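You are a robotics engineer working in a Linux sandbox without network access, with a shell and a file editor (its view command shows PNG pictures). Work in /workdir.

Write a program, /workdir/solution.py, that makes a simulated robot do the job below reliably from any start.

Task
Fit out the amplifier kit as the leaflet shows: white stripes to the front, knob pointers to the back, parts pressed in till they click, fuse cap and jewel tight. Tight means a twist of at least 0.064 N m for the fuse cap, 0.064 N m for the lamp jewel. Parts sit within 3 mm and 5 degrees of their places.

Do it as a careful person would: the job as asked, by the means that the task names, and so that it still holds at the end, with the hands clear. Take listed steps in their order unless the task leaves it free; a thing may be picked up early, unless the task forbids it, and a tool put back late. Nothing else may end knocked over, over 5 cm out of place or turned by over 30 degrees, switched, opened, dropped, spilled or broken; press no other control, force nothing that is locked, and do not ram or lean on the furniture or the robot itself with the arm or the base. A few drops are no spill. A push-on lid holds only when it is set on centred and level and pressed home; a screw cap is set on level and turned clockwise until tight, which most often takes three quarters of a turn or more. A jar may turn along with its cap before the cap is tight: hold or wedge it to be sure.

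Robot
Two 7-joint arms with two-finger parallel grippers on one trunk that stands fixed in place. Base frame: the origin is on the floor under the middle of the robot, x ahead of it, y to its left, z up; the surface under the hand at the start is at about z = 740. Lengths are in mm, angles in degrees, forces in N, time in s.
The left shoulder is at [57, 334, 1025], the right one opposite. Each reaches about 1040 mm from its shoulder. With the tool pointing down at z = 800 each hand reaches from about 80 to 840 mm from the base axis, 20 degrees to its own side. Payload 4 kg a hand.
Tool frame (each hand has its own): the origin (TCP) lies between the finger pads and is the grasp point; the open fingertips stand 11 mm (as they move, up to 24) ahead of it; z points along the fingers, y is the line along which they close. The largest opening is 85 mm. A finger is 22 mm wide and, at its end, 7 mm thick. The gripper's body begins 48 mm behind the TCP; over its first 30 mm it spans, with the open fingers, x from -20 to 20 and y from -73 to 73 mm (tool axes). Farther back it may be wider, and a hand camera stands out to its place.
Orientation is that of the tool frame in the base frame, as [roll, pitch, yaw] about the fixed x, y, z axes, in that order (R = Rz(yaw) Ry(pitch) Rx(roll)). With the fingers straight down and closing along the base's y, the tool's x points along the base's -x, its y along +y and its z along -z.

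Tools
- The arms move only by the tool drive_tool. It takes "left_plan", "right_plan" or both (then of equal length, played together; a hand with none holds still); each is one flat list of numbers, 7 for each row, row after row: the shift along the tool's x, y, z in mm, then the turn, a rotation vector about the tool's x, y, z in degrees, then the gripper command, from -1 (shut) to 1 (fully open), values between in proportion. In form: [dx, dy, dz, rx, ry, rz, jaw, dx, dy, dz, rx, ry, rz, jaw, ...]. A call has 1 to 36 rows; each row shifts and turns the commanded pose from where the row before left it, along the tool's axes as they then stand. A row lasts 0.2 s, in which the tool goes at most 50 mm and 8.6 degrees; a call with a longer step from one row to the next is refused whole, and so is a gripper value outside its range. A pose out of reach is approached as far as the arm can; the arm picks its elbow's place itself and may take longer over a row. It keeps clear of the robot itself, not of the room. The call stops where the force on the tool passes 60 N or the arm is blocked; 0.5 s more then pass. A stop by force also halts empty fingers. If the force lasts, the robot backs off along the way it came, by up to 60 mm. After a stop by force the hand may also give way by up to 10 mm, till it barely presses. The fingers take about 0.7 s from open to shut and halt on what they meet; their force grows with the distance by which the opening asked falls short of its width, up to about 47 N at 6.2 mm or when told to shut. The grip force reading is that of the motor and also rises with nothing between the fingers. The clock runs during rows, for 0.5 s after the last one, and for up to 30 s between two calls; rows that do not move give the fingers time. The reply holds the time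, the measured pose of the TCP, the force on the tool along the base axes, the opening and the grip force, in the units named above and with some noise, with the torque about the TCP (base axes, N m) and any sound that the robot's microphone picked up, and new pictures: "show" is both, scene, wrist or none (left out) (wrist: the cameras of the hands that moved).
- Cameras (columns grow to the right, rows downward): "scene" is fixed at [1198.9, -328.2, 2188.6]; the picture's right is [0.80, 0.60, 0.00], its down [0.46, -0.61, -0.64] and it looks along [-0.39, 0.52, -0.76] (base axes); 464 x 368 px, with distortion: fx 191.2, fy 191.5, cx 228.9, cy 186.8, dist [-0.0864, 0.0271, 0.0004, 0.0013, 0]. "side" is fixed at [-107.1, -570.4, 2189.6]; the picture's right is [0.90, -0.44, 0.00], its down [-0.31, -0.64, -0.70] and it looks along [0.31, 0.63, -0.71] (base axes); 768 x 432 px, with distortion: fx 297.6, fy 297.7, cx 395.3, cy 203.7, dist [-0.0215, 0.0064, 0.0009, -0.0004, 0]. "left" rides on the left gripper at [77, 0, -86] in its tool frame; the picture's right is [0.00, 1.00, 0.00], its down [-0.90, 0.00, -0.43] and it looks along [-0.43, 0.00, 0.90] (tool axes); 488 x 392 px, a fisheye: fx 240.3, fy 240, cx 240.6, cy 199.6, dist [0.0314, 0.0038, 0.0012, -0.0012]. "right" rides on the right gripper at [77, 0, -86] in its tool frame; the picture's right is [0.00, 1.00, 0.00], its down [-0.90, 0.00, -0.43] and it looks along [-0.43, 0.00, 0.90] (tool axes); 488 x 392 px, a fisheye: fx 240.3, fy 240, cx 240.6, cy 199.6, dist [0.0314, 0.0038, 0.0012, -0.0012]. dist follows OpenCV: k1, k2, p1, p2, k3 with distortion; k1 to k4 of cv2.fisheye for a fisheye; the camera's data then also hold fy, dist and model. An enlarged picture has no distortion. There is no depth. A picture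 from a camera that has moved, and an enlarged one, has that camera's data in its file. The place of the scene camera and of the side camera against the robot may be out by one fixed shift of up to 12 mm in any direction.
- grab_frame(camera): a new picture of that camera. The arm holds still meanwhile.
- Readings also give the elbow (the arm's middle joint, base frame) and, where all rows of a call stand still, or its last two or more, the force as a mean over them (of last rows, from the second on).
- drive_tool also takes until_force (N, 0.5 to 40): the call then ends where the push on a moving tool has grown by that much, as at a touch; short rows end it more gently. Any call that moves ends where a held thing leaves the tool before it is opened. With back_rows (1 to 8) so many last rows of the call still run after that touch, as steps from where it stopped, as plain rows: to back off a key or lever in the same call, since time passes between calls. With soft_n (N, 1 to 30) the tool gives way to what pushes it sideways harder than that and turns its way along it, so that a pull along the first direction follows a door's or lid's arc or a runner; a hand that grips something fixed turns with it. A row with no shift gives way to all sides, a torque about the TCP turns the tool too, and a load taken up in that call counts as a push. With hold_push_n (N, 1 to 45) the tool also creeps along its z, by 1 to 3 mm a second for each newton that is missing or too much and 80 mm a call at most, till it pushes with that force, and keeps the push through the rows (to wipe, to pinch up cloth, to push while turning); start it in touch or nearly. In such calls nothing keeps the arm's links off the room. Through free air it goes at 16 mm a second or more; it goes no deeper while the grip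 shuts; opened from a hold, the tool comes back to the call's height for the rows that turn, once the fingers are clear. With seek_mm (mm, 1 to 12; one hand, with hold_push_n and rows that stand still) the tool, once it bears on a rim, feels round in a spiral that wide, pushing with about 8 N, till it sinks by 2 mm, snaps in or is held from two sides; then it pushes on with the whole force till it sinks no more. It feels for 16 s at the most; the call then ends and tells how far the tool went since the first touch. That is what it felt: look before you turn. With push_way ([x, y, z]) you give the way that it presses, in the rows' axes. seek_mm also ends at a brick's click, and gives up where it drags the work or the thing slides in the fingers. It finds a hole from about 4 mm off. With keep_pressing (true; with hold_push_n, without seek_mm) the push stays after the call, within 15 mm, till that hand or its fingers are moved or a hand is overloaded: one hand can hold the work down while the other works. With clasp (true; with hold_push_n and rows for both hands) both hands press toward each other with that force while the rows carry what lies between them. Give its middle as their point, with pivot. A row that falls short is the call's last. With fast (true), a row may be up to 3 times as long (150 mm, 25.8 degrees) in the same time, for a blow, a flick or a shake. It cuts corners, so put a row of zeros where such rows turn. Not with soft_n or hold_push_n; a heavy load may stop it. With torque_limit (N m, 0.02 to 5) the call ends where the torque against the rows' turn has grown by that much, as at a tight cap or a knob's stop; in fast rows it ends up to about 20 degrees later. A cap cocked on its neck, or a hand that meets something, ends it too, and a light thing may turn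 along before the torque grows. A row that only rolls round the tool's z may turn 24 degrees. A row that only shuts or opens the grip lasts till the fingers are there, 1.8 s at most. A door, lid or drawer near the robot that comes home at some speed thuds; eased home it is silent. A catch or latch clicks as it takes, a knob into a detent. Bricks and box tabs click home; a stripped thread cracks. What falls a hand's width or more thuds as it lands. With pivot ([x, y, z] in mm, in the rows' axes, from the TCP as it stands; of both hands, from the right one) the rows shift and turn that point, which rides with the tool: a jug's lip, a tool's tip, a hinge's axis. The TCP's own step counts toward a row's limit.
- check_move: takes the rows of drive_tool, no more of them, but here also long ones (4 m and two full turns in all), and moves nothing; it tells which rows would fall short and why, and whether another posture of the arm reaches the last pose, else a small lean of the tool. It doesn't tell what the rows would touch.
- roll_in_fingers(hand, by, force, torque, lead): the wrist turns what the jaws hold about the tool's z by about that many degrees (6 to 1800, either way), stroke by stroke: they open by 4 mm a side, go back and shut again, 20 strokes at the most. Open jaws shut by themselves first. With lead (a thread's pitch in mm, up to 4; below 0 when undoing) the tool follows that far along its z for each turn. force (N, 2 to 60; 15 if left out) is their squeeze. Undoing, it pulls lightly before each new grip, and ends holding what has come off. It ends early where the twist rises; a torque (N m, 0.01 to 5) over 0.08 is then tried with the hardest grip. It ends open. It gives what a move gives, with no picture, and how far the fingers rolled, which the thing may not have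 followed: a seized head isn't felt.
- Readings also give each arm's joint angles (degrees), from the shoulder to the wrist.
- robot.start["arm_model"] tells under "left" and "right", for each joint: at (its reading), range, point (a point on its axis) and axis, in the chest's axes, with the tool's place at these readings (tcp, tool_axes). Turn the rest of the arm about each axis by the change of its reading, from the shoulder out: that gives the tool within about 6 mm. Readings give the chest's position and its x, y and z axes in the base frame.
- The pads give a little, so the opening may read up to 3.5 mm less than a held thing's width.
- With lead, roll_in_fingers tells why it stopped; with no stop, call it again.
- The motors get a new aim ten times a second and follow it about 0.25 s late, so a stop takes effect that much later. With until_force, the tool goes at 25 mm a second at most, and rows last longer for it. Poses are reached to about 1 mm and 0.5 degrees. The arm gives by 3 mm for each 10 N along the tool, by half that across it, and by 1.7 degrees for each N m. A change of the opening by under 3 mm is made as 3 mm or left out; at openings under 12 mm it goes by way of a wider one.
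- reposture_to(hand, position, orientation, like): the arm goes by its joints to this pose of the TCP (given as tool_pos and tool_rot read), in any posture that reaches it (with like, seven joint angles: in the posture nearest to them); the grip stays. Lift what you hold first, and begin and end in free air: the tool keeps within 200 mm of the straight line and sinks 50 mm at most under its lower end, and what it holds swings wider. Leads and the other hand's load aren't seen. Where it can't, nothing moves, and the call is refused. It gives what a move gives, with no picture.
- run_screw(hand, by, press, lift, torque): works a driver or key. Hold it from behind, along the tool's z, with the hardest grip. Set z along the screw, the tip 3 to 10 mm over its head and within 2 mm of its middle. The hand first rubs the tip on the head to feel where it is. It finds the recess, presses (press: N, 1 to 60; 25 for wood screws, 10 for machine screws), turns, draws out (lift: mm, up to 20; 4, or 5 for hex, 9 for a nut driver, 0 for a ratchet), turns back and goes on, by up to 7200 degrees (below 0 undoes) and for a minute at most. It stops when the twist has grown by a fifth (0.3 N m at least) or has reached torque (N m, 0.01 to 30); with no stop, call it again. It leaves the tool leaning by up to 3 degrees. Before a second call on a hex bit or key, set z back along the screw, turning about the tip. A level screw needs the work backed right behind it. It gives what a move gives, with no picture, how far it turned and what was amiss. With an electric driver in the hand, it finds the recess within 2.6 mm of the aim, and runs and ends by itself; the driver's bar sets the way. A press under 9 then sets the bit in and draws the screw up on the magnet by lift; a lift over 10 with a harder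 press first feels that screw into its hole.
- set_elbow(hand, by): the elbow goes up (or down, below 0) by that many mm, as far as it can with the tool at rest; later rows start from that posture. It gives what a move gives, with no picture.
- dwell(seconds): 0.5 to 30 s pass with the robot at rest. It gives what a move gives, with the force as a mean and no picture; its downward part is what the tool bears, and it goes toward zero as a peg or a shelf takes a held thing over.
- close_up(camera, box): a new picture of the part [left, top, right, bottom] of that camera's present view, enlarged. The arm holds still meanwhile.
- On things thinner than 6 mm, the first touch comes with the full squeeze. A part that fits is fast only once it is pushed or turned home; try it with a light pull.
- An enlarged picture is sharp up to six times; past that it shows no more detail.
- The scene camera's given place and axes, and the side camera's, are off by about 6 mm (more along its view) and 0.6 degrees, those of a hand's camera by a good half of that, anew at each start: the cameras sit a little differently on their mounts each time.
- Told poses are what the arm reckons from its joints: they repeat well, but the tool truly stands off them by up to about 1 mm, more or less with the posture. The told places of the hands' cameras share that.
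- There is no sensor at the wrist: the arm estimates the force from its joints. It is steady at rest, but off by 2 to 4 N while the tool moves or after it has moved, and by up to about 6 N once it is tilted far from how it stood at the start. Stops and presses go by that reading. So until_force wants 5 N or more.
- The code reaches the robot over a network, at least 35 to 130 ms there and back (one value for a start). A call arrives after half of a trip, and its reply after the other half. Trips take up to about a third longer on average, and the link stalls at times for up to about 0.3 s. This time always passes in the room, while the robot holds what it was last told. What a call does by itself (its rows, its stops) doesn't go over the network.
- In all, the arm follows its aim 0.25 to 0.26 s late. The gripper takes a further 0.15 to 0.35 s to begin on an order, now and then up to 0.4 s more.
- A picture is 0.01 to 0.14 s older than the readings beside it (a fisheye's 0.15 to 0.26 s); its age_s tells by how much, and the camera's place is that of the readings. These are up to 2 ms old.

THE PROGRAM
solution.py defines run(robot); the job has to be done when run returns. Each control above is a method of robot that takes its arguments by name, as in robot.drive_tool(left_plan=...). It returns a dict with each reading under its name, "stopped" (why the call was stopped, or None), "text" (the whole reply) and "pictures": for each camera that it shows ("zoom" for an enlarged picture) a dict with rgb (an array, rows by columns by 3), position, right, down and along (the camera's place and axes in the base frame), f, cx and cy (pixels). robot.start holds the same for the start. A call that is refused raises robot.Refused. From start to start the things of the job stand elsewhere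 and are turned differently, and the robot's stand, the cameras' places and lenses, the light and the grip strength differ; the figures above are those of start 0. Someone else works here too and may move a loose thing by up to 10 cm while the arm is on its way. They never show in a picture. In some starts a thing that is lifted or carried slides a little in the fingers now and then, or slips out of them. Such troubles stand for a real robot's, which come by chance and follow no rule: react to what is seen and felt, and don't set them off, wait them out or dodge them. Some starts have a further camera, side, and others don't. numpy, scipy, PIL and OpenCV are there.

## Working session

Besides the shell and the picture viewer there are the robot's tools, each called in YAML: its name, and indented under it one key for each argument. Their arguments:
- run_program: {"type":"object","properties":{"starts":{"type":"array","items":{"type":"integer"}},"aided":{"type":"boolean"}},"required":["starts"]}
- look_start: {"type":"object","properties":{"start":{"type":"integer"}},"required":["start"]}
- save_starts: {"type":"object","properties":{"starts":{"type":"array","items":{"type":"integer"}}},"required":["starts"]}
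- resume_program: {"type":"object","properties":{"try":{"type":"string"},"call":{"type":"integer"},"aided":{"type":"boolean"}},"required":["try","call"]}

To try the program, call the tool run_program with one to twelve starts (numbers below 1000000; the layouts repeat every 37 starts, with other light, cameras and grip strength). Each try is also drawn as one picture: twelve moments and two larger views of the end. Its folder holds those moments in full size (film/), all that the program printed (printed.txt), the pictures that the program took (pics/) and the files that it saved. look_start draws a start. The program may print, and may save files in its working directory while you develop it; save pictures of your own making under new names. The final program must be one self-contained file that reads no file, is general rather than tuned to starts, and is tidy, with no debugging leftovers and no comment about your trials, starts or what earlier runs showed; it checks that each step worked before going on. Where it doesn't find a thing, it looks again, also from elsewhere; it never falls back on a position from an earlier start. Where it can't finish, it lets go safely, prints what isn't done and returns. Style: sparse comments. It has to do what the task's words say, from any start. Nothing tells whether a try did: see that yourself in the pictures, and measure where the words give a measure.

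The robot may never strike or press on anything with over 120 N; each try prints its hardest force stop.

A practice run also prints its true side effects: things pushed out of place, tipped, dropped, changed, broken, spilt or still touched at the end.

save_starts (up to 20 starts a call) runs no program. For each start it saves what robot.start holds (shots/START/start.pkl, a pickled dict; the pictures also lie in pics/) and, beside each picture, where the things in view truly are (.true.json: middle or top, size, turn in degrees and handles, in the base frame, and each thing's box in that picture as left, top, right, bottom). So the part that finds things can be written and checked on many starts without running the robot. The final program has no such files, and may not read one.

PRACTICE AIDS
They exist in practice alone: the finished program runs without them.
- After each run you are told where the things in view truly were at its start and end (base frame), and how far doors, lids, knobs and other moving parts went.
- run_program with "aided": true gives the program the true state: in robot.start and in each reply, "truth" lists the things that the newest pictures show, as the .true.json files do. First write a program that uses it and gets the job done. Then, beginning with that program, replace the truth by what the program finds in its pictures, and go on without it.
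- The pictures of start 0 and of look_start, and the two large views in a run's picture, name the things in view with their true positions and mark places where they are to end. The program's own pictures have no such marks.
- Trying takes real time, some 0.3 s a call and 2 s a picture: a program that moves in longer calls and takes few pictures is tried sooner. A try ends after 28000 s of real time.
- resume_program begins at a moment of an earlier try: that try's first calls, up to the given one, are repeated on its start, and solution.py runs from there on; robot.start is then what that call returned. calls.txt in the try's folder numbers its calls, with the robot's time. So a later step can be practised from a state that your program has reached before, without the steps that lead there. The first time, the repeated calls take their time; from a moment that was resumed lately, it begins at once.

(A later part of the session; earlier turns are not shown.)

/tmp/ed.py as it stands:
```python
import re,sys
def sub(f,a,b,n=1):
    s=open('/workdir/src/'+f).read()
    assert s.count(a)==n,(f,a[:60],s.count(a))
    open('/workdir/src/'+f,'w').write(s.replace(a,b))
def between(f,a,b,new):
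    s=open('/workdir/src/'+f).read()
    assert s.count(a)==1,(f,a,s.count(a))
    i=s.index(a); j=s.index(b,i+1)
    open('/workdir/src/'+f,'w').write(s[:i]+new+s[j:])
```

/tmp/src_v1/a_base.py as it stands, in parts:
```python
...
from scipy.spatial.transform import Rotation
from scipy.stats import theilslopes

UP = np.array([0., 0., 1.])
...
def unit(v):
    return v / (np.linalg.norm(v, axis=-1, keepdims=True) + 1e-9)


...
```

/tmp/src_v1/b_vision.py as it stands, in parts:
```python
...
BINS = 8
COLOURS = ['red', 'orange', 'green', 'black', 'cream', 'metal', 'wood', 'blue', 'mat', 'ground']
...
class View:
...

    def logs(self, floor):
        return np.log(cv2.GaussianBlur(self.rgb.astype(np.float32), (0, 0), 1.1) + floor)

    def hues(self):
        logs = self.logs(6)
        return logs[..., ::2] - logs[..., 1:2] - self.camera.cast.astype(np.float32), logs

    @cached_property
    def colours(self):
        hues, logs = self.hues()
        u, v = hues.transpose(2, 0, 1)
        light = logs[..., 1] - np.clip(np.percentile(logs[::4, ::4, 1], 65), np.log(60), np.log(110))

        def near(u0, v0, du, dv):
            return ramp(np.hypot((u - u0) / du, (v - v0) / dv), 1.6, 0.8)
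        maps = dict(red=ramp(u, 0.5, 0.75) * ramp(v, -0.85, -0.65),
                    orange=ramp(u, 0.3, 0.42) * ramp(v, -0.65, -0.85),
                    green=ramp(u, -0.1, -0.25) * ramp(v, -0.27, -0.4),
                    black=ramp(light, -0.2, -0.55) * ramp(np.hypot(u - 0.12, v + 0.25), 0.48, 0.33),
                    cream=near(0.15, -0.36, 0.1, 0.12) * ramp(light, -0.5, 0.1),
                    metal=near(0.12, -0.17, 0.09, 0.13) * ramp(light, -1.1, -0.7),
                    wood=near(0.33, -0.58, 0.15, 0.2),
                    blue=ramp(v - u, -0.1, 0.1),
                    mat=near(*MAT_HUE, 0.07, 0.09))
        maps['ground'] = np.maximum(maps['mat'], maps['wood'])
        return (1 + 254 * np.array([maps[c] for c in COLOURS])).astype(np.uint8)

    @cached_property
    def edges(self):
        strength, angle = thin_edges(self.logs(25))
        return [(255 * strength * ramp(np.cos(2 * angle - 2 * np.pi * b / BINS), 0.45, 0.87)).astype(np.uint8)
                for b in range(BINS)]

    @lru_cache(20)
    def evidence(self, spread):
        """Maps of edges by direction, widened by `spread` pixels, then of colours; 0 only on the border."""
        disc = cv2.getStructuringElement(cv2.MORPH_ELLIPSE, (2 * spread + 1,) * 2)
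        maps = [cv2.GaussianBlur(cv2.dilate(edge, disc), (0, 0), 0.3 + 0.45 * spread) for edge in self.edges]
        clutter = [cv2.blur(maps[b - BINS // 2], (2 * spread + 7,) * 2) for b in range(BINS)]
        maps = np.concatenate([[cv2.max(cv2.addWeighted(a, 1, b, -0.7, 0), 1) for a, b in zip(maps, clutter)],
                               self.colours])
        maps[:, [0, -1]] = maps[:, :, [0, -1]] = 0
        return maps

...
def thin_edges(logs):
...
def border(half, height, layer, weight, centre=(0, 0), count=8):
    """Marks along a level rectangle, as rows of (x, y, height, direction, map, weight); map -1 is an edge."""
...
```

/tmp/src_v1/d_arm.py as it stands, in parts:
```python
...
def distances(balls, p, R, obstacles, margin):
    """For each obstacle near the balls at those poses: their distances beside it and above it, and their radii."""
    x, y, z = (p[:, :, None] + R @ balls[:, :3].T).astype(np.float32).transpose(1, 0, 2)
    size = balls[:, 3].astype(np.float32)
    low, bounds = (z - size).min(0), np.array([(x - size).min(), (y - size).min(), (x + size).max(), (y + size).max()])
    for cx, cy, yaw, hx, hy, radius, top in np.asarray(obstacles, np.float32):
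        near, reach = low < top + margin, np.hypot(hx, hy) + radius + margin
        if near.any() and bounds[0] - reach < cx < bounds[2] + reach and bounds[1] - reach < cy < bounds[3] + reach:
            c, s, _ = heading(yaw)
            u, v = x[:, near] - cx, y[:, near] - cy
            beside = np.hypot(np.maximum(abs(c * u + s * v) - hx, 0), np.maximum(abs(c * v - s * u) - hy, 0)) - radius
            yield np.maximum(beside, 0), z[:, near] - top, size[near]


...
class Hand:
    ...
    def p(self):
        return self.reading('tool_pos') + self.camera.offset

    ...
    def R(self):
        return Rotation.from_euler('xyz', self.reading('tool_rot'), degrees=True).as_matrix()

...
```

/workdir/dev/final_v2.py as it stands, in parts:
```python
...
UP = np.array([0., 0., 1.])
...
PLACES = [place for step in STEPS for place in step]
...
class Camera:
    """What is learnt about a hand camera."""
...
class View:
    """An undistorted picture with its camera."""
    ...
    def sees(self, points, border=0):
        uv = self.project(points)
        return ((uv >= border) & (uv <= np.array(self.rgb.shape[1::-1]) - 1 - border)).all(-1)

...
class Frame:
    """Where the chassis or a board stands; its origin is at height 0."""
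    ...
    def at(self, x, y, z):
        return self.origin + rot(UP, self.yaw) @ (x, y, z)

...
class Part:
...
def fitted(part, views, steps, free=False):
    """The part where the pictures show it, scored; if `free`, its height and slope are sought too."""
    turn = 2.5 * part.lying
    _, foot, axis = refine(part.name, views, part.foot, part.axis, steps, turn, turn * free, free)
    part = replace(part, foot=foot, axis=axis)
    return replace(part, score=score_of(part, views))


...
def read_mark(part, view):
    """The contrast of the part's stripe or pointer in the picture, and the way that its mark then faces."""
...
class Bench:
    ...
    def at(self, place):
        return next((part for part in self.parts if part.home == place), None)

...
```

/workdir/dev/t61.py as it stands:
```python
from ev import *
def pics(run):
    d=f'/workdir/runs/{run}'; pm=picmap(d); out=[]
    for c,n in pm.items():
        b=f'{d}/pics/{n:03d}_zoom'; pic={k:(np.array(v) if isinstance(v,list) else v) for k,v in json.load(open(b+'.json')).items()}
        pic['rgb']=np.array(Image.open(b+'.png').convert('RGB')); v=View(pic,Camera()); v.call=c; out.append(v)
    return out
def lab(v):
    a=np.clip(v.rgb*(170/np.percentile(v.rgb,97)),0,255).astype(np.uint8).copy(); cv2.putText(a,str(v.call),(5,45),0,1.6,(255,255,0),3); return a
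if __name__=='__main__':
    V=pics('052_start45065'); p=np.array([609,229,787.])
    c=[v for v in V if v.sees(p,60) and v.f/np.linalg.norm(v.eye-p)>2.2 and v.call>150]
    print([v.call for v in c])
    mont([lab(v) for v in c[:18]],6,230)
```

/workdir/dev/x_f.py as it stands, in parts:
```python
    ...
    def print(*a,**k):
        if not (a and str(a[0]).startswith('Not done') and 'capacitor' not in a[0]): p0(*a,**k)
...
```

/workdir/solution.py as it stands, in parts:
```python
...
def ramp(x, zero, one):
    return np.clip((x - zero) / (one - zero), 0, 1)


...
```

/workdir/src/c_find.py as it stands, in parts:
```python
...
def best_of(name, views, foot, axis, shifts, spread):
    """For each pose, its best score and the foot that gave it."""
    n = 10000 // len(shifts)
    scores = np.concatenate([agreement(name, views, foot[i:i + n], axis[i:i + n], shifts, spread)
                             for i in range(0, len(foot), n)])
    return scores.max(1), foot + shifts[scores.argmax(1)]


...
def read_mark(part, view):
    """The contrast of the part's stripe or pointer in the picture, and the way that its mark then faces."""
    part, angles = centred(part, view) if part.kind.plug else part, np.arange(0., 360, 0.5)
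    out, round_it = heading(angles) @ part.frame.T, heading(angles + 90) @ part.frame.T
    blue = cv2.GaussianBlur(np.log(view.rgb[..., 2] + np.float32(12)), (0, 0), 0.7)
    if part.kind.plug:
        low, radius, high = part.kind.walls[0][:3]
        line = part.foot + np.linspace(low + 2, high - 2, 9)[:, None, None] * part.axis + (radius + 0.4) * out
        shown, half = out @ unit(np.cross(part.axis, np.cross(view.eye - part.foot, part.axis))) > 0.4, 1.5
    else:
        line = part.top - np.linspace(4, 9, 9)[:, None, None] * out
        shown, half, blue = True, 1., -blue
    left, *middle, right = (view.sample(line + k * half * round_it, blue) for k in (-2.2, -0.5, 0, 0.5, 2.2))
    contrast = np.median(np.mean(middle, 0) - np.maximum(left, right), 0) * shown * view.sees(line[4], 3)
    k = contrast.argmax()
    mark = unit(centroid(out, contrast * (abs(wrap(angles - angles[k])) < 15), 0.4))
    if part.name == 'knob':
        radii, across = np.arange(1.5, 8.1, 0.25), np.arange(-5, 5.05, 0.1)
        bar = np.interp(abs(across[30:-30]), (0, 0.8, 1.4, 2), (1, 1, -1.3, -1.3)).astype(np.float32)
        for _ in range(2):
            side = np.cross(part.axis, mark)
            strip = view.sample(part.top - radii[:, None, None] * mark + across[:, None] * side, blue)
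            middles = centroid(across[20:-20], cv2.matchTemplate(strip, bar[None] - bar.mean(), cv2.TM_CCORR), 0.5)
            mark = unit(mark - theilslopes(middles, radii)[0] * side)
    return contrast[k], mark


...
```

```bash
cd /workdir; sed -n 1600,1960p solution.py; cat src/h_log.py dev/h_log.py 2>/dev/null | head -60; cat dev/build.sh
```

```text
            place = places[0]
            steps[place] += 1
            try:
                self.advance(place)
            except Exception as trouble:
                print(f'{place[0]}: {trouble}')
                troubles[place] += 1
                with suppress(Trouble, self.robot.Refused):
                    self.recover()
                if place[0] == 'shield' and not self.bench.at(place):    # it may have turned its valve
                    self.bench.at(('preamp', *place[1:])).mark = None
            for part in self.shaken:
                if not self.is_covered(part):
                    part.fast, part.mark = False, None
            self.shaken = []

    def is_covered(self, part):
        return any(self.bench.at((cover, *part.home[1:])) for cover in COVERS if COVERS[cover] == part.name)

    def is_done(self, place):
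        part = self.bench.at(place)
        if not (part and part.score and part.fast) or part.kind.keyed and part.mark is None:
            return False
        return abs(self.turn_wanted(part)) < (3 if self.reseated[place] < 3 else 4.5)

    def is_due(self, place):
        name, x, y = place
        return not self.is_done(place) and (name not in COVERS or self.is_done((COVERS[name], x, y)))

    def advance(self, place):
        part = self.bench.at(place)
        if not part:
            self.fetch(self.bench.target(place))
        elif not part.score or part.kind.keyed and part.mark is None:
            self.inspect(part)
        elif part.name in SCREWED:
            self.screw(part)
        elif part.name in PRESSED:
            self.reseat(part)
        else:
            part.fast = True

    def turn_wanted(self, part):
        return wrap(self.bench.chassis.yaw - 90 - bearing(part.mark)) if part.kind.keyed else 0

    def inspect(self, part):
        """Looks at a part whose pose is in doubt or whose mark is not known."""
        if part.score:
            self.find_mark(part)
            if part.mark is None:
                self.doubt(part, 'its mark is not to be seen')
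            return
        seen = self.examine(part)
        self.bench.parts.remove(part)
        self.bench.admit([seen], 0.85 if np.linalg.norm(seen.middle - part.middle) > 5 else 0.42 if part.home else 0.55)
        if seen not in self.bench.parts:
            self.astray[part.name] = part.middle

    def doubt(self, part, why, *failures):
        part.score, part.failures = 0, part.failures + failures
        raise Trouble(why)

    def fetch(self, target):
        """Does the next thing that brings a loose part nearer to the target."""
        bench, name = self.bench, target.name
        loose = [part for part in bench.parts if part.name == name and not part.home]
        unsure = [part for part in bench.parts if not part.score and not part.home]
        unsure += [part for part in loose if part.upright and part.kind.keyed and part.mark is None]
        if unsure:
            return self.inspect(unsure[0])
        if self.astray:
            return self.look_for(*self.astray.popitem())
        if not loose:
            self.look_for(name, (bench.block if target.kind.plug else bench.tray).origin)
            if not any(part.name == name and not part.home for part in bench.parts):
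                raise Trouble('none is to be seen')
            return None
        leg = cheapest(plan_leg(bench, part, target) for part in loose if part.upright)
        for part in sorted(loose, key=lambda part: not in_the_open(bench, part)):
            if leg.cost > 8 * REGRIP and not part.upright:
                leg = cheapest([leg, plan_leg(bench, part, target)])
        for part in loose:
            if leg.cost > 10 * REGRIP:
                leg = cheapest([leg, replace(room := plan_room(bench, part), cost=room.cost + 8 * REGRIP)])
        if not leg.part:
            self.doubt(loose[0], 'no grip reaches it')
        return self.drag(leg) if leg.dragged else self.carry(leg)

    def hover(self, hand, p, R):
        """Goes to just above the pose, clear of everything."""
        self.go(hand, p + UP * headroom(hand.shape, p[None], R[None], self.bench.obstacles(), 16), R)

    def reach_for(self, hand, part, hold, spin):
        """Brings the open fingers down round the part, after a last look at it."""
        def pose():
            return tuple(x[0, 0] for x in tool_poses(part, hold[None], [spin]))
        hand.opening = part.kind.width + PLAY
        try:
            self.hover(hand, *pose())
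        except Trouble as trouble:
            self.doubt(part, str(trouble), pose())
        fit = fitted(part, [hand.look(part.middle, part.kind.length + 40)], (0.5, 0.25))
        if fit.score < (0.3 if part.name == 'fuse' else 0.5) and not part.home:
            self.doubt(part, 'it is not where it was', pose())
        trust = ramp(fit.score, 0.5, 0.9)
        part.foot, part.axis = (part.foot + trust * fit.foot) / (1 + trust), unit(part.axis + trust * fit.axis)
        p, R = pose()
        entry = p - R[:, 2] * (0 if part.upright else hold[1] + 6)
        hand.settle(np.r_[entry[:2], hand.p[2]], R)
        stopped = hand.drive(hand.rows([(entry, R), (p, R)]), 2, until_force=8)
        if stopped and np.linalg.norm(hand.p - p) < 12:
            hand.move(p, R, 3, until_force=8)
        if np.linalg.norm(hand.p - p) > 3:
            self.doubt(part, 'the fingers met something on the way down', pose())

    def take(self, hand, part, hold, spin):
        self.reach_for(hand, part, hold, spin)
        held = part.moved(-hand.p @ hand.R, hand.R.T)
        part.fast, hand.pulling = False, bool(part.home)
        hand.grip(0)
        hand.pulling = False
        if not hand.closed_on(part):
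            self.doubt(part, f'the fingers closed to {hand.width} mm', (hand.p, hand.R))
        hand.held = replace(held, foot=held.foot * (1, 0, 1), axis=unit(held.axis * (1, 0, 1)))
        self.bench.parts.remove(part)
        self.source = part

    def release(self, hand, part):
        """Leaves the part where it is."""
        self.bench.parts.append(part)
        hand.held = None
        hand.grip(max(hand.width, part.kind.width) + PLAY)
        hand.rise(self.bench.obstacles())

    def carry(self, leg):
        hand = self.hands[leg.hand]
        self.take(hand, leg.part, leg.hold, leg.spin)
        self.source.failures += ((hand.p, hand.R),)
        self.put(hand, leg.goal)

    def drag(self, leg):
        """Slides a lying part a little way, between fingers that only just close on it."""
        hand, part, shift = self.hands[leg.hand], leg.part, leg.goal.foot - leg.part.foot
        self.reach_for(hand, part, leg.hold, leg.spin)
        hand.grip(part.kind.width - 2.5)
        start = hand.p
        hand.move(start + shift + 0.5 * UP, stride=5, until_force=12)
        self.bench.parts.remove(part)
        self.release(hand, replace(part, foot=part.foot + (hand.p - start) * (1, 1, 0), score=0,
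                                   failures=part.failures + ((start, hand.R),)))
        self.check_near(part.middle)

    def check_hold(self, hand):
        """Follows the held part's mark, where the camera sees it, in case it has turned in the fingers."""
        part = hand.carried
        if not hand.closed_on(part):
            raise Trouble('it slipped out of the fingers')
        if part.kind.keyed and part.upright and self.source.upright:
            mark = clear_mark(part, [hand.look(part.middle, part.kind.length + 40)], 22)
            if mark is not None and mark @ part.mark > 0.9:
                hand.held.mark = mark @ hand.R

    def aim(self, hand, goal):
        """The goal, corrected by where this hand's camera sees, and saw, the sockets and dials round it."""
        fresh = self.note_misses(hand, hand.look(goal.foot, 240))
        if not hand.misses:
            return goal
        points, misses = np.array(hand.misses).transpose(1, 0, 2)
        weights = 0.8 ** np.arange(len(points))[::-1] / (1 + (np.linalg.norm(points - goal.foot, axis=1) / 60) ** 2)
        weights[:len(points) - fresh] *= 0.3
        return replace(goal, foot=goal.foot + weights @ misses / weights.sum() + hand.drift * (goal.name == 'shield'))

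    def put(self, hand, goal):
        """Carries the held part to the goal, sets it in, and presses it home if that is its place."""
        self.hover(hand, *hand.pose_for(goal))
        height, self.clicked = hand.p[2], False
        for spiral in (3, 6, 10):
            self.check_hold(hand)
            aimed = self.aim(hand, goal) if goal.home else goal
            p, R = hand.pose_for(aimed)
            hand.settle(np.r_[p[:2], height], R)
            if self.set_in(hand, aimed, min(spiral, goal.kind.radius)):
                break
            hand.settle(np.r_[hand.p[:2], height], R, 10)
        else:
            raise Trouble('it does not go in')
        if goal.home and goal.name in PRESSED:
            self.press(hand, goal)
        else:
            in_hole = goal.upright and (goal.kind.plug or goal.name == 'fuse')
            self.release(hand, replace(goal, mark=None, fast=bool(goal.home) and goal.name == 'fuse',
                                       score=float(in_hole or bool(goal.home))))

    def set_in(self, hand, goal, spiral):
        """Lets the held part down into its place, feeling round if it catches; tells whether it got there."""
        def gap():
            return hand.carried.foot[2] - goal.foot[2]

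        def is_in():
            return self.clicked or gap() < (0.6 if goal.home else 0.35) * depth or has_sunk(first, gap(), depth)
        p, R = hand.pose_for(goal)
        depth = self.bench.depth(goal)
        hand.touch_down(p + (depth + 5) * UP, R, 45)
        hand.touch_down(p - 15 * UP, R, 2.5)
        if not hand.closed_on(goal):
            raise Trouble('it slipped out of the fingers')
        first = gap()
        if first > depth + 0.45 * goal.kind.length + 4:
            return False
        if goal.name == 'shield' and depth:
            found = hand.peck(p, R, depth)
        else:
            for _ in range(3 * bool(depth)):
                before = gap()
                if is_in():
                    break
                hand.seek(spiral)
                if before - gap() < 2:
                    break
            found = not depth or is_in()
        if goal.name == 'fuse' and depth:    # it is as low beside its holder as in it
            return hand.is_hemmed_in()
        low = gap()
        if found or not hand.lift_off(depth + 6):
            hand.held.foot = hand.held.foot + (1 - gap()) * UP @ hand.R
            return True
        if goal.name != 'shield':    # if the rim is that much higher, the part has slid in the fingers and was in
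            beside = p + (3 if goal.name in SCREWED else 5) * R[:, 1]
            hand.move(np.r_[beside[:2], hand.p[2]], R)
            hand.touch_down(beside, R, 2.5)
            if has_sunk(gap(), low, depth):
                hand.held.foot = hand.held.foot + (1 - low) * UP @ hand.R
        return False

    def press(self, hand, goal):
        """Turns the held part, which stands in its place, till its mark is true, and presses it till it clicks."""
        self.check_hold(hand)
        part = hand.carried
        if abs(self.turn_wanted(part)) > 1:
            R = rot(UP, self.turn_wanted(part))
            hand.move(part.foot + R @ (hand.p - part.foot), R @ hand.R)
        for force in (25, 35, 45, 45):
            if not self.clicked:
                hand.push(force)
        if not self.clicked:
            hand.drive([np.r_[-2.5 * UP @ hand.R, 0, 0, 0]] * 3, 2)
        hand.push(5)
        goal = replace(goal, mark=None)
        if not self.clicked or self.shaken and goal.name in COVERS:
            why = 'the valve under it has come loose' if self.clicked else 'it does not click'
            self.pull(hand, replace(goal, fast=True))
            raise Trouble(why)
        self.release(hand, goal)
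        goal.fast = self.clicked

    def reseat(self, part):
        """Draws a part that is loose or turned off its seat, and puts it in anew."""
        index, hold, spin, _ = plan_strokes(self.bench, part, [10], facing=True)
        hand = self.hands[index]
        self.reseated[part.home] += 1
        self.take(hand, part, hold, spin - 5)
        self.pull(hand, replace(part, fast=True))
        self.source = replace(stops_for(self.bench, part, part.foot)[0], mark=part.frame[:, 0])
        self.put(hand, self.bench.target(part.home))

    def pull(self, hand, part):
        """Draws the held part off its seat, or else leaves it there."""
        start, resting, hand.pulling = hand.p, hand.reading('wrist_force')[2], True
        for _ in range(10):
            hand.drive([np.r_[2 * UP @ hand.R, 0, 0, 0]] * 2, 3)
            lift, free = hand.p[2] - start[2], resting - hand.reading('wrist_force')[2] < 7
            if lift > (6 if free else 14):
                break
        hand.pulling = False
        if not free:
            hand.move(start, stride=4)
            hand.push(5)
            self.release(hand, replace(part, mark=None))
            raise Trouble('it does not come off')

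    def screw(self, part):
        """Turns the part clockwise, stroke by stroke, till the fingers slip on it."""
        index, hold, spin, sweep = plan_strokes(self.bench, part, (20, 30, 45, 60, 90, 120))
        hand = self.hands[index]
        self.reach_for(hand, part, hold, spin)
        poses = list(zip(*(x[0] for x in tool_poses(part, hold[None], np.linspace(spin, spin - sweep, 7)))))

        def stroke(poses, readings):
            total, step = 0, 6 // readings
            for k in range(0, 6, step):
                hand.pass_through(poses[k + 1:k + step + 1] if hold[0] else [poses[k + step]], 0, poses[k])
                lever = np.cross(hand.p - part.foot, hand.reading('wrist_force')) / 1000
                total += (hand.reading('wrist_torque') + lever)[2]
            return total / readings
        tight = 0
        for _ in range(int(2200 / sweep)):
            hand.grip(0)
            if not hand.closed_on(part):
                self.doubt(part, f'the fingers closed to {hand.width} mm')
            readings = 6 if tight else 2
            torque = stroke(poses, readings)
            hand.grip(part.kind.width + PLAY)
            torque -= stroke(poses[::-1], readings)
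            tight = tight + 1 if torque > 0.15 else 0
            if tight == 3:
                part.fast = True
                return
        self.doubt(part, 'it does not come tight')

    def let_go(self):
        """Puts back what a hand still holds, or else sets it down on the mat, and draws the open hands up."""
        for hand in self.hands:
            with suppress(Trouble, self.robot.Refused):
                if hand.opening == 0:
                    hand.drive([], 4)
                if hand.held and hand.closed_on(hand.held):
                    self.put(hand, self.source)
                    self.bench.parts[-1].mark = None
            with suppress(Trouble, self.robot.Refused):
                if hand.held and hand.closed_on(hand.held):
                    spot = free_spots(self.bench, None, np.r_[430, 300 * hand.side, TABLE], 1)[0]
                    self.hover(hand, hand.p + spot - hand.carried.middle, hand.R)
            with suppress(Trouble, self.robot.Refused):
                if hand.held and hand.closed_on(hand.held):
                    hand.touch_down(hand.p - 250 * UP, hand.R, 45)
                    self.release(hand, replace(hand.carried, mark=None, score=0, fast=False))
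                elif hand.held:
                    self.astray[hand.held.name] = hand.carried.middle
                if hand.opening == 0:
                    hand.held = None
                    hand.grip(hand.width + PLAY)
                hand.rise(self.bench.obstacles())

    def recover(self):
        points = [hand.p for hand in self.hands if hand.held or hand.p[2] < 940]
        self.let_go()
        for point in points:
            self.check_near(point)


def run(robot):
    job = Job(robot)
    try:
        job.survey()
        job.work()
    except Exception as trouble:
        print(trouble)
    finally:
        job.let_go()
        for hand in job.hands:
            with suppress(Trouble, robot.Refused):
                job.park(hand)
    for name, x, y in PLACES:
        if not job.is_done((name, x, y)):
            print(f'Not done: the {name} at {x}, {y} mm on the chassis')

import sys, pickle, time, traceback, functools, resource
np.set_printoptions(precision=2, suppress=True, linewidth=250)
NM={'rectifier valve':'rectifier','output valve':'output','plug-in capacitor':'capacitor','preamp valve':'preamp','valve shield':'shield','mains fuse':'fuse','control knob':'knob','fuse cap':'cap','lamp jewel':'jewel'}
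class D: limit=6000; said=0; most=10; calls=0; truth=[]; job=None; f=None; ev=None; t=0; t0=time.time(); views=[]
def L(*a):
    if D.f is None: D.f=open('log.txt','w')
    print(f'{D.calls:4d} {D.t:6.1f}',*a,file=D.f,flush=True)
def EV(kind,**k):
    if D.ev is None: D.ev=open('events.pkl','wb')
    pickle.dump(dict(kind=kind,call=D.calls,truth=D.truth,**k),D.ev); D.ev.flush()
def ppack(p): return None if p is None else (p.name,p.foot,p.axis,p.mark,p.home,p.fast,p.score,p.failures)
def bpack(b): return dict(parts=[ppack(p) for p in b.parts],frames=[f and (f.origin,f.yaw) for f in (b.chassis,b.block,b.tray,b.stand)],back=b.back)
class Proxy:
    def __init__(s,r): s.r=r; s.start=r.start; s.Refused=r.Refused
    def __getattr__(s,n):
        def call(**k):
            if time.time()-D.t0>D.limit or D.said>D.most: raise SystemExit('watchdog')
            D.calls+=1; r=getattr(s.r,n)(**k); D.t=r.get('t',D.t)
            if n=='close_up': D.truth=r.get('truth',[])
            if 'crack' in str(r.get('heard')) or 'thud' in str(r.get('heard')): L('!!!!',r.get('heard'))
            if n!='drive_tool' and r.get('heard'): L('   heard',n,r.get('heard'))
            if n=='reposture_to': L('   reposture',k['hand'],np.array(k['position']))
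            if n=='drive_tool' and (r['stopped'] or r.get('heard') or 'hold_push_n' in k):
                h='left' if 'left_plan' in k else 'right'
                L('   drive',*[f'{a[:5]}={b}' for a,b in k.items() if 'plan' not in a and a!='push_way'],np.array(r[h+'_tool_pos']),'F',np.array(r[h+'_wrist_force']),'w',r[h+'_grip_width'],r.get('heard') or '',(r['stopped'] or '').split(': ')[-1][:45])
            return r
        return call
def near(p):
    c=[(np.linalg.norm(np.array(t['centre'])-p.middle),i) for i,t in enumerate(D.truth) if NM.get(t['name'])==p.name]
    return D.truth[min(c)[1]] if c and min(c)[0]<25 else None
def vs(p,R=np.eye(3)):
    t=near(p)
    if not t: return 'no truth'
    m='' if p.mark is None or not p.kind.keyed or not p.upright else f" dyaw {wrap(bearing(p.mark)-t['yaw']+90):.0f}"
    return f"err {np.round((p.middle-t['centre'])@R,1)} tilt {t['tilt']}/{np.degrees(np.arccos(np.clip(p.axis[2],-1,1))):.0f}{m}"
def after(cls,name):
    def deco(g):
        f=getattr(cls,name)
        @functools.wraps(f)
        def w(*a,**k):
            n=len(D.views); r=f(*a,**k); g(r,D.views[n:],*a,**k); return r
        setattr(cls,name,w)
    return deco
_shoot=Hand.shoot
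def shoot(self,box):
    v=_shoot(self,box); D.views.append(dict(call=D.calls,hand=self.index,fix=np.r_[self.camera.fix,self.camera.offset],cast=self.camera.cast.copy(),p=self.p,R=self.R,w=self.width)); return v
Hand.shoot=shoot
def log(self,*a): L(*a)
Job.log=log
def before(cls,name):
    def deco(g):
        f=getattr(cls,name)
        @functools.wraps(f)
        def w(*a,**k):
            g(*a,**k); return f(*a,**k)
        setattr(cls,name,w)
    return deco
def state(st,*a): EV('state',misses=[h.misses for h in st.hands],astray=st.astray,**bpack(st.bench))
for n in ('fetch','inspect','reseat','screw'): before(Job,n)(state)
#!/bin/bash
cd /workdir; cat src/[a-y]_*.py > dev/main.py
if [ "$1" == "final" ]; then
python - <<'PY'
import re
s=open('/workdir/dev/main.py').read()
s=s.replace("\n    def log(self, *args):\n        pass\n","")
s=re.sub(r"^ *self(\.job)?\.log\(.*\n","",s,flags=re.M)
open('/workdir/solution.py','w').write(s)
PY
else cat dev/main.py ${1:+dev/$1} > solution.py; fi
```

```bash
cd /workdir/dev; python check.py 054 66652:685,35,80 680:533,-17,-87 23888:631,149,-2 30422:525,-117,-174 51647:516,-20,-130 30701:468,-52,180 23465:621,-108,142 6131:610,-19,-101 19641:594,86,-81 8144:513,-77,-93 33320:715,-120,80 | sed -E 's/[0-9.]+raw\///g' | cut -c1-260
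```

```text
66652 c 4.2 | k +1.3d | k +1.4d | k +0.8d | k +0.3d | j 2.2raw
680 c 2.3 | k -0.2d | k +0.5d | k -0.2d | k +0.5d | j 0.7raw
23888 c 0.2 | k -2.2d | k -2.0d | k -1.0d | k +1.2d | j 4.6
30422 c 3.1 | k +0.4d | k -0.5d | k +0.3d | k +1.6d | j 2.0
51647 c 1.9 | k +0.6d | k -0.3d | k -1.1d | k +0.4d | j 2.1
30701 c 3.4 | k +0.1d | k -0.2d | k -1.0d | k -0.6d | j 2.7
23465 c 2.7raw | k -0.9d | k -0.5d | k -1.1d | k -1.0d | j 3.2raw
6131 c 1.4 | k -1.6d | k -0.4d | k +0.1d | k +0.8d | j 3.9raw
19641 c 1.2 | k +0.7d | k -0.5d | k -0.3d | k -0.2d | j 6.2raw
8144 c 1.9 | k -0.2d | k -0.5d | k -0.0d | k -0.6d | j 3.5raw
33320 c 2.4 | k +0.3d | k -1.0d | k +2.7d | k +0.3d | j 6.4raw
```

View /workdir/dev/a.png

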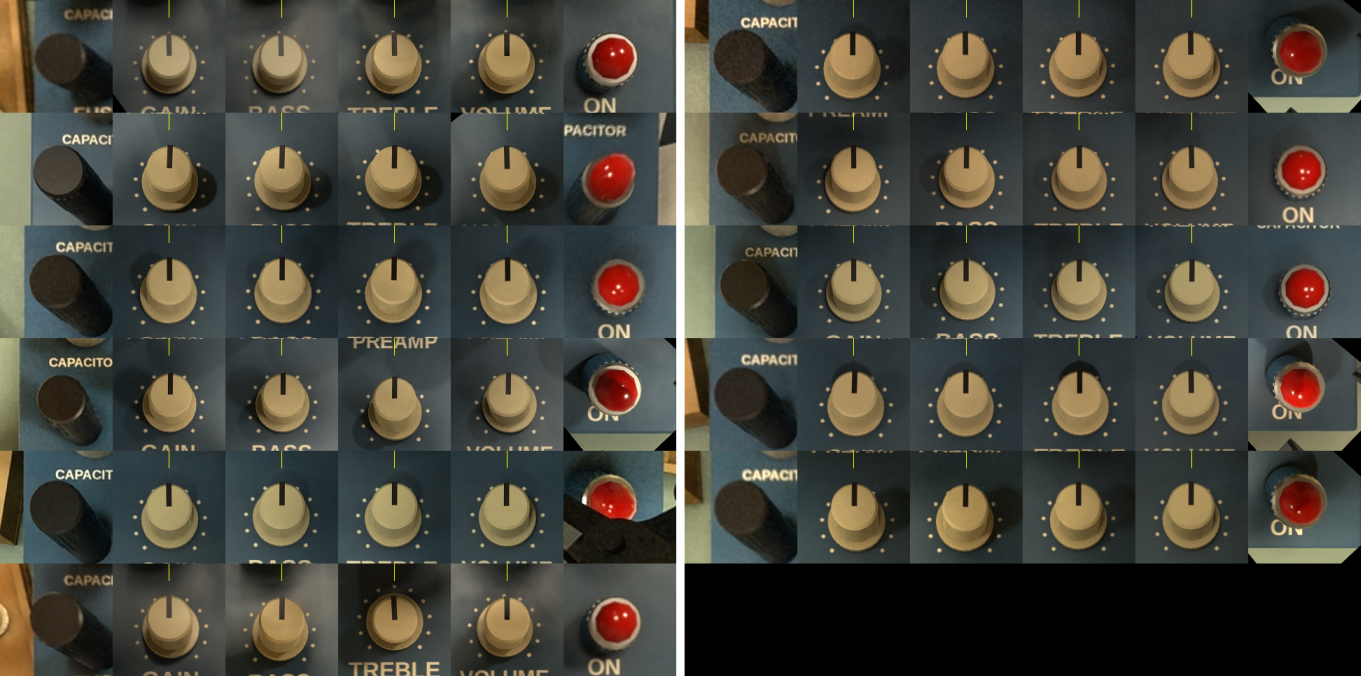

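```bash
cd /workdir; uptime; cat dev/fake.py | head -50; cat dev/t62.py; cat dev/check.py; python -c "
import resource,cv2,numpy,scipy.optimize,scipy.spatial.transform
print(resource.getrusage(0).ru_maxrss//1000)
import scipy.stats
print(resource.getrusage(0).ru_maxrss//1000)
from PIL import Image
print(Image.open('runs/054_start14836/pics/184_zoom.png').size)"
```

```text
 21:08:08 up 19:56,  0 users,  load average: 0.24, 0.09, 0.31
import numpy as np, pickle
from scipy.spatial.transform import Rotation
class Fake:
    class Refused(Exception): pass
    def __init__(s,n):
        s.start=pickle.load(open(f'/workdir/shots/{n}/start.pkl','rb')); s.r=dict(s.start); s.rows=0
    def drive_tool(s,**k):
        r=dict(s.r)
        for h in ('left','right'):
            if h+'_plan' in k:
                p=np.array(r[h+'_tool_pos']); R=Rotation.from_euler('xyz',r[h+'_tool_rot'],degrees=True).as_matrix()
                rows=np.reshape(k[h+'_plan'],(-1,7)); assert len(rows)<=36; s.rows+=len(rows)
                for w in rows:
                    assert np.linalg.norm(w[:3])<=50 and (np.linalg.norm(w[3:6])<=8.6), w
                    p=p+R@w[:3]; R=R@Rotation.from_rotvec(w[3:6],degrees=True).as_matrix()
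                r[h+'_tool_pos']=p; r[h+'_tool_rot']=Rotation.from_matrix(R).as_euler('xyz',degrees=True); r[h+'_grip_width']=(w[6]+1)*42.5
        r['stopped']=None; s.r=r; return r
    def check_move(s,**k):
        assert all(len(v)<=36*7 for v in k.values()); return {'text':'every row is in reach'}
    def close_up(s,camera,box): print(camera,box,np.round(s.r[camera+'_tool_pos']),np.round(s.r[camera+'_tool_rot']),s.rows); return {'pictures':{'zoom':s.start['pictures'][camera]}}
from t61 import *
def calibrated(run):
    V=pics(run); cams=[Camera(),Camera()]
    for v,h in zip(V,[0]*6+[1]*6+[1]*5+[0]*5): v.camera=cams[h]
    cams[0].balance(V[:6]); cams[1].balance(V[6:12]); wide=V[:12]
    b=Bench(); _,b.block,b.tray=find_boards(wide)
    b.chassis=max([adjust(wide,f,10) for _,f in find_frames('chassis',wide,320,360)[:4]],key=lambda f:f[1])[0]
    for reach in (8,3): b.chassis,_=adjust(wide+V[12:15]+V[17:20],b.chassis,reach,cams)
    for v in V[:22]: v.correct()
    b.block=refit('block',V[20:22],b.block)[1]; b.tray=refit('tray',V[15:17],b.tray)[1]; b.find_stand(V[15:17])
    return b,cams
if __name__=='__main__':
    for run in sys.argv[1:]:
        b,cams=calibrated(run); print(b.chassis,b.block,[c.fix for c in cams]); pickle.dump((b,cams),open(f'/tmp/{run}.pkl','wb'))
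"""python check.py RUN start:x,y,yaw ...  -> plan views of cap, knobs, jewel from the latest pictures, and measures"""
from ev import *
rows=[]
for arg in sys.argv[2:]:
    s,pose=arg.split(':'); x,y,yaw=map(float,pose.split(',')); ch=Frame(np.array([x,y,0]),yaw)
    d=f'/workdir/runs/{sys.argv[1]}_start{s}/pics/'
    V=[]
    for f in sorted(glob.glob(d+'*_zoom.json'),key=lambda f:-int(f.split('/')[-1].split('_')[0]))[:60]:
        pic={k:(np.array(v) if isinstance(v,list) else v) for k,v in json.load(open(f)).items()}
        pic['rgb']=np.array(Image.open(f[:-4]+'png').convert('RGB')); V.append(View(pic,Camera()))
    # the two cameras are told apart by nothing in the file: correct each picture by its own landmarks
    def local(v,p):
        seen=sightings(v,ch,9)
        if not seen: return None
        m=np.array([q-ch.at(*l) for l,q in seen]); w=np.array([1/(20+np.linalg.norm(q-p))**2 for _,q in seen])
        return w@m/w.sum()
    tiles=[]; out=[]
    for name,px,py in [PLACES[-6]]+PLACES[-4:]+[PLACES[-5]]:
        k=KINDS[name]; t=Part(name,ch.at(px,py,k.seat),UP,heading(yaw-90))
        c=[v for v in V if v.sees(t.top+k.radius*1.3*heading(np.arange(0.,360,45))).all()]
        if name=='knob': c=[v for v in c if v.f/np.linalg.norm(v.eye-t.top)>3][:1] or c[:1]
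        fits=[(fitted(t,[v],(1.5,0.8,0.4,0.2)),v) for v in c[:5]]
        if not fits: tiles.append(np.zeros((161,161,3),np.uint8)); out.append('unseen'); continue
        fit,v=next((f for f in fits if f[0].score>0.5 and local(f[1],t.foot) is not None),None) or next((f for f in fits if f[0].score>0.55),max(fits,key=lambda f:f[0].score))
        off=local(v,t.foot)
        im=v.plan(fit.top,24,0.3,yaw)[::-1].astype(float); im=np.clip(im*170/np.percentile(im,97),0,255).astype(np.uint8).copy()
        txt=f'{np.linalg.norm(fit.foot-t.foot-(0 if off is None else off)):.1f}'+('raw' if off is None else '')
        if name=='knob':
            con,m=read_mark(fit,v); txt+=f'/{wrap(bearing(m)-yaw+90):+.1f}d'; im[:25,80]=(255,255,0)
        out.append(f'{name[0]} {txt}'+(f' s{fit.score:.1f}' if fit.score<0.5 else '')); tiles.append(im)
    print(s,' | '.join(out)); rows.append(np.hstack(tiles))
if len(rows)%2: rows.append(0*rows[0])
a=np.vstack([np.hstack([rows[i],np.full((161,12,3),255,np.uint8),rows[i+1]]) for i in range(0,len(rows),2)])
Image.fromarray(cv2.resize(a,None,fx=0.7,fy=0.7,interpolation=cv2.INTER_AREA)).save('/workdir/dev/a.png')
91
113
(488, 488)
```

```bash
cd /workdir; rm -rf /tmp/src_v2; cp -r src /tmp/src_v2; cat > /tmp/e1.py <<'EOF'
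exec(open('/tmp/ed.py').read())
sub('a_base.py',"from scipy.stats import theilslopes\n","")
sub('b_vision.py','''    def evidence(self, spread):
        """Maps of edges by direction, widened by `spread` pixels, then of colours; 0 only on the border."""
''','''    def widened(self, spread):
''')
sub('b_vision.py','''        maps = np.concatenate([[cv2.max(cv2.addWeighted(a, 1, b, -0.7, 0), 1) for a, b in zip(maps, clutter)],
                               self.colours])
''','''        return np.array([cv2.max(cv2.addWeighted(a, 1, b, -0.7, 0), 1) for a, b in zip(maps, clutter)])

    def evidence(self, spread):
        """Maps of edges by direction, widened by `spread` pixels, then of colours; 0 only on the border."""
        maps = np.concatenate([self.widened(spread), self.colours])
''')
sub('b_vision.py',"return (1 + 254 * np.array([maps[c] for c in COLOURS])).astype(np.uint8)","return np.array([(1 + 254 * maps[c]).astype(np.uint8) for c in COLOURS])")
sub('c_find.py',"""            mark = unit(mark - theilslopes(middles, radii)[0] * side)
""","""            i, j = np.triu_indices(len(radii), 1)
            mark = unit(mark - np.median((middles[j] - middles[i]) / (radii[j] - radii[i])) * side)
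""")
sub('c_find.py',"n = 10000 // len(shifts)","n = 4000 // len(shifts)")
sub('d_arm.py',"""    x, y, z = (p[:, :, None] + R @ balls[:, :3].T).astype(np.float32).transpose(1, 0, 2)
    size = balls[:, 3].astype(np.float32)
""","""    balls, p, R = (np.asarray(a, np.float32) for a in (balls, p, R))
    x, y, z = (p[:, i:i + 1] + R[..., i, :] @ balls[:, :3].T for i in range(3))
    size = balls[:, 3]
""")
EOF
python /tmp/e1.py; dev/build.sh final; cp solution.py /tmp/v3a.py; cp dev/final_v2.py solution.py; cd dev; python t70.py /tmp/v3a.py 054_start14836 > /tmp/mem_v3.txt; diff /tmp/mem_v2.txt /tmp/mem_v3.txt
```

```text
1,9c1,10
< start 127
<   sweep: peak 129->144 now 137
<   find_frames: peak 144->319 now 319
<   find_boards: peak 144->319 now 320
<   refit: peak 323->359 now 359
<   guesses: peak 362->381 now 381
<   settled: peak 362->381 now 381
< survey 381 381 28 24
< fuse [ 537.19 -260.05  746.  ] 1.0 1.662 24.957
---
> start 105
>   sweep: peak 107->123 now 118
>   find_frames: peak 123->242 now 242
>   find_boards: peak 123->242 now 242
>   refit: peak 246->258 now 258
>   refit: peak 258->268 now 268
>   guesses: peak 273->286 now 286
>   settled: peak 273->286 now 286
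> survey 286 286 35 24
> fuse [ 537.19 -260.05  746.  ] 1.0 1.662 24.956
28,30c29,30
<   grip_costs: peak 381->400 now 381
<   grip_costs: peak 404->428 now 404
<   plan_leg: peak 381->429 now 405
---
>   grip_costs: peak 286->306 now 287
>   plan_leg: peak 286->307 now 291
32c32
< end 405 429 39
---
> end 291 307 52
```

```bash
cd /workdir; cat > /tmp/e2.py <<'EOF'
exec(open('/tmp/ed.py').read())
between('b_vision.py','''    @cached_property
    def edges(self):''','''    def evidence(self, spread):''','''    @cached_property
    def edges(self):
        """Their strength, and their direction in 256ths of half a turn."""
        strength, angle = thin_edges(self.logs(25))
        return (255 * strength).astype(np.uint8), (np.round(angle * 256 / np.pi) % 256).astype(np.uint8)

    @lru_cache(18)
    def widened(self, spread):
        (strength, direction), maps = self.edges, []
        disc = cv2.getStructuringElement(cv2.MORPH_ELLIPSE, (2 * spread + 1,) * 2)
        for b in range(BINS):
            share = ramp(np.cos(2 * np.pi * (np.arange(256) / 256 - b / BINS)), 0.45, 0.87)
            edge = cv2.multiply(strength, cv2.LUT(direction, (255 * share).astype(np.uint8)), scale=1 / 255)
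            maps.append(cv2.GaussianBlur(cv2.dilate(edge, disc), (0, 0), 0.3 + 0.45 * spread))
        clutter = [cv2.blur(maps[b - BINS // 2], (2 * spread + 7,) * 2) for b in range(BINS)]
        return np.array([cv2.max(cv2.addWeighted(a, 1, b, -0.7, 0), 1) for a, b in zip(maps, clutter)])

''')
EOF
python /tmp/e2.py; dev/build.sh final; cp solution.py /tmp/v3a.py; cp dev/final_v2.py solution.py; cd dev; python t70.py /tmp/v3a.py 054_start14836 > /tmp/mem_v3.txt; diff /tmp/mem_v2.txt /tmp/mem_v3.txt | grep '^>' ; python -m cProfile -s tottime t70.py /tmp/v3a.py 054_start14836 | grep -A14 ncalls | cut -c1-130
```

```text
> start 105
>   sweep: peak 107->124 now 117
>   find_frames: peak 124->223 now 223
>   find_boards: peak 124->223 now 223
>   refit: peak 227->233 now 233
>   refit: peak 233->239 now 240
>   guesses: peak 240->245 now 245
>   guesses: peak 245->253 now 253
>   settled: peak 245->253 now 253
> survey 253 253 35 24
> fuse [ 537.19 -260.05  746.  ] 1.0 1.663 24.956
> preamp [544.6 381.3 745.5] 1.0 1.363 0.529
> preamp [544.  248.7 745.5] 1.0 1.279 0.604
> preamp [610.6 314.7 745.5] 1.0 1.038 1.637
> shield [ 669.1 -263.6  746. ] 1.0 1.443 0.321
> shield [ 666.8 -329.6  746. ] 1.0 1.329 0.321
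> cap [ 535.1 -348.4  746. ] 1.0 1.207 0.776
> knob [ 613.9 -300.1  746. ] 1.0 1.117 7.987
> shield [ 665.6 -395.8  746. ] 1.0 1.045 0.321
>   grip_costs: peak 253->261 now 261
>   plan_leg: peak 253->266 now 262
> end 262 266 51
   ncalls  tottime  percall  cumtime  percall filename:lineno(function)
     3342    6.731    0.002    7.043    0.002 <string>:899(distances)
      961    4.863    0.005   26.722    0.028 <string>:360(agreement)
     9936    3.193    0.000    3.193    0.000 {GaussianBlur}
     9848    3.039    0.000    3.039    0.000 {max}
       99    2.937    0.030   10.099    0.102 <string>:914(crowding)
      526    2.135    0.004    2.135    0.004 {matchTemplate}
     9848    2.001    0.000    2.001    0.000 {dilate}
     3000    1.783    0.001    4.358    0.001 <string>:276(outline)
    18936    1.680    0.000    1.680    0.000 <string>:374(<genexpr>)
     4734    1.554    0.000   13.965    0.003 <string>:216(evidence)
     9848    1.545    0.000    1.545    0.000 {blur}
    96136    1.365    0.000    1.365    0.000 {method 'reduce' of 'numpy.ufunc' objects}
    27280    1.096    0.000    1.096    0.000 <string>:155(project)
     9848    0.762    0.000    0.762    0.000 {LUT}
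```

```bash
cd /workdir/dev; for r in 054_start680 054_start33320 054_start23465; do python t70.py final_v2.py $r > /tmp/o2.txt & python t70.py /tmp/v3a.py $r > /tmp/o3.txt; wait; echo $r $(grep ^end /tmp/o2.txt) / $(grep ^end /tmp/o3.txt); python - <<'EOF'
import re,numpy as np
def rd(f):
    o=[]
    for l in open(f):
        if '[' in l: o.append((l.split()[0],np.array(re.findall(r'-?\d+\.?\d*|inf',l[l.index('['):]),float)))
    return o
a,b=rd('/tmp/o2.txt'),rd('/tmp/o3.txt')
d=[min((abs(x-y) for m,y in b if m==n),key=lambda d:d[:3].sum()) for n,x in a]
print(len(a),len(b),np.round(np.max(d,0),2))
EOF
done
cat > t71.py <<'EOF'
from t61 import *
import importlib.util
sp=importlib.util.spec_from_file_location('old','/workdir/dev/final_v2.py'); old=importlib.util.module_from_spec(sp); sys.modules['old']=old; sp.loader.exec_module(old)
V=pics('054_start680')[-14:]; ch=Frame(np.array([533,-17,0.]),-87); n=0; worst=0
for v in V:
    for _,x,y in PLACES[-4:]:
        t=Part('knob',ch.at(x,y,798),UP)
        if v.sees(t.top,40):
            f=fitted(t,[v],(1.5,0.8,0.4)); a=read_mark(f,v); b=old.read_mark(old.Part('knob',f.foot,f.axis),old.View(v.picture,old.Camera())); n+=1; worst=max(worst,abs(a[1]-b[1]).max())
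print(n,worst)
EOF
python t71.py; diff final_v2.py /tmp/v3a.py; awk 'length>121' /tmp/v3a.py | wc -l
```

```text
054_start680 end 422 434 54 / end 262 262 68
20 20 [0. 0. 0. 0. 0. 0.]
054_start33320 end 428 451 44 / end 264 264 56
20 20 [0.6  0.5  0.   0.   0.02 0.08]
054_start23465 end 440 462 56 / end 275 275 73
20 20 [0.8  0.   0.   0.   0.03 0.09]
18 0
12d11
< from scipy.stats import theilslopes
198c197
<         return (1 + 254 * np.array([maps[c] for c in COLOURS])).astype(np.uint8)
---
>         return np.array([(1 + 254 * maps[c]).astype(np.uint8) for c in COLOURS])
201a201
>         """Their strength, and their direction in 256ths of half a turn."""
203,204c203
<         return [(255 * strength * ramp(np.cos(2 * angle - 2 * np.pi * b / BINS), 0.45, 0.87)).astype(np.uint8)
<                 for b in range(BINS)]
---
>         return (255 * strength).astype(np.uint8), (np.round(angle * 256 / np.pi) % 256).astype(np.uint8)
206,208c205,207
<     @lru_cache(20)
<     def evidence(self, spread):
<         """Maps of edges by direction, widened by `spread` pixels, then of colours; 0 only on the border."""
---
>     @lru_cache(18)
>     def widened(self, spread):
>         (strength, direction), maps = self.edges, []
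210c209,212
<         maps = [cv2.GaussianBlur(cv2.dilate(edge, disc), (0, 0), 0.3 + 0.45 * spread) for edge in self.edges]
---
>         for b in range(BINS):
>             share = ramp(np.cos(2 * np.pi * (np.arange(256) / 256 - b / BINS)), 0.45, 0.87)
>             edge = cv2.multiply(strength, cv2.LUT(direction, (255 * share).astype(np.uint8)), scale=1 / 255)
>             maps.append(cv2.GaussianBlur(cv2.dilate(edge, disc), (0, 0), 0.3 + 0.45 * spread))
212,213c214,218
<         maps = np.concatenate([[cv2.max(cv2.addWeighted(a, 1, b, -0.7, 0), 1) for a, b in zip(maps, clutter)],
<                                self.colours])
---
>         return np.array([cv2.max(cv2.addWeighted(a, 1, b, -0.7, 0), 1) for a, b in zip(maps, clutter)])
> 
>     def evidence(self, spread):
>         """Maps of edges by direction, widened by `spread` pixels, then of colours; 0 only on the border."""
>         maps = np.concatenate([self.widened(spread), self.colours])
398c403
<     n = 10000 // len(shifts)
---
>     n = 4000 // len(shifts)
647c652,653
<             mark = unit(mark - theilslopes(middles, radii)[0] * side)
---
>             i, j = np.triu_indices(len(radii), 1)
>             mark = unit(mark - np.median((middles[j] - middles[i]) / (radii[j] - radii[i])) * side)
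895,896c901,903
<     x, y, z = (p[:, :, None] + R @ balls[:, :3].T).astype(np.float32).transpose(1, 0, 2)
<     size = balls[:, 3].astype(np.float32)
---
>     balls, p, R = (np.asarray(a, np.float32) for a in (balls, p, R))
>     x, y, z = (p[:, i:i + 1] + R[..., i, :] @ balls[:, :3].T for i in range(3))
>     size = balls[:, 3]
0
```

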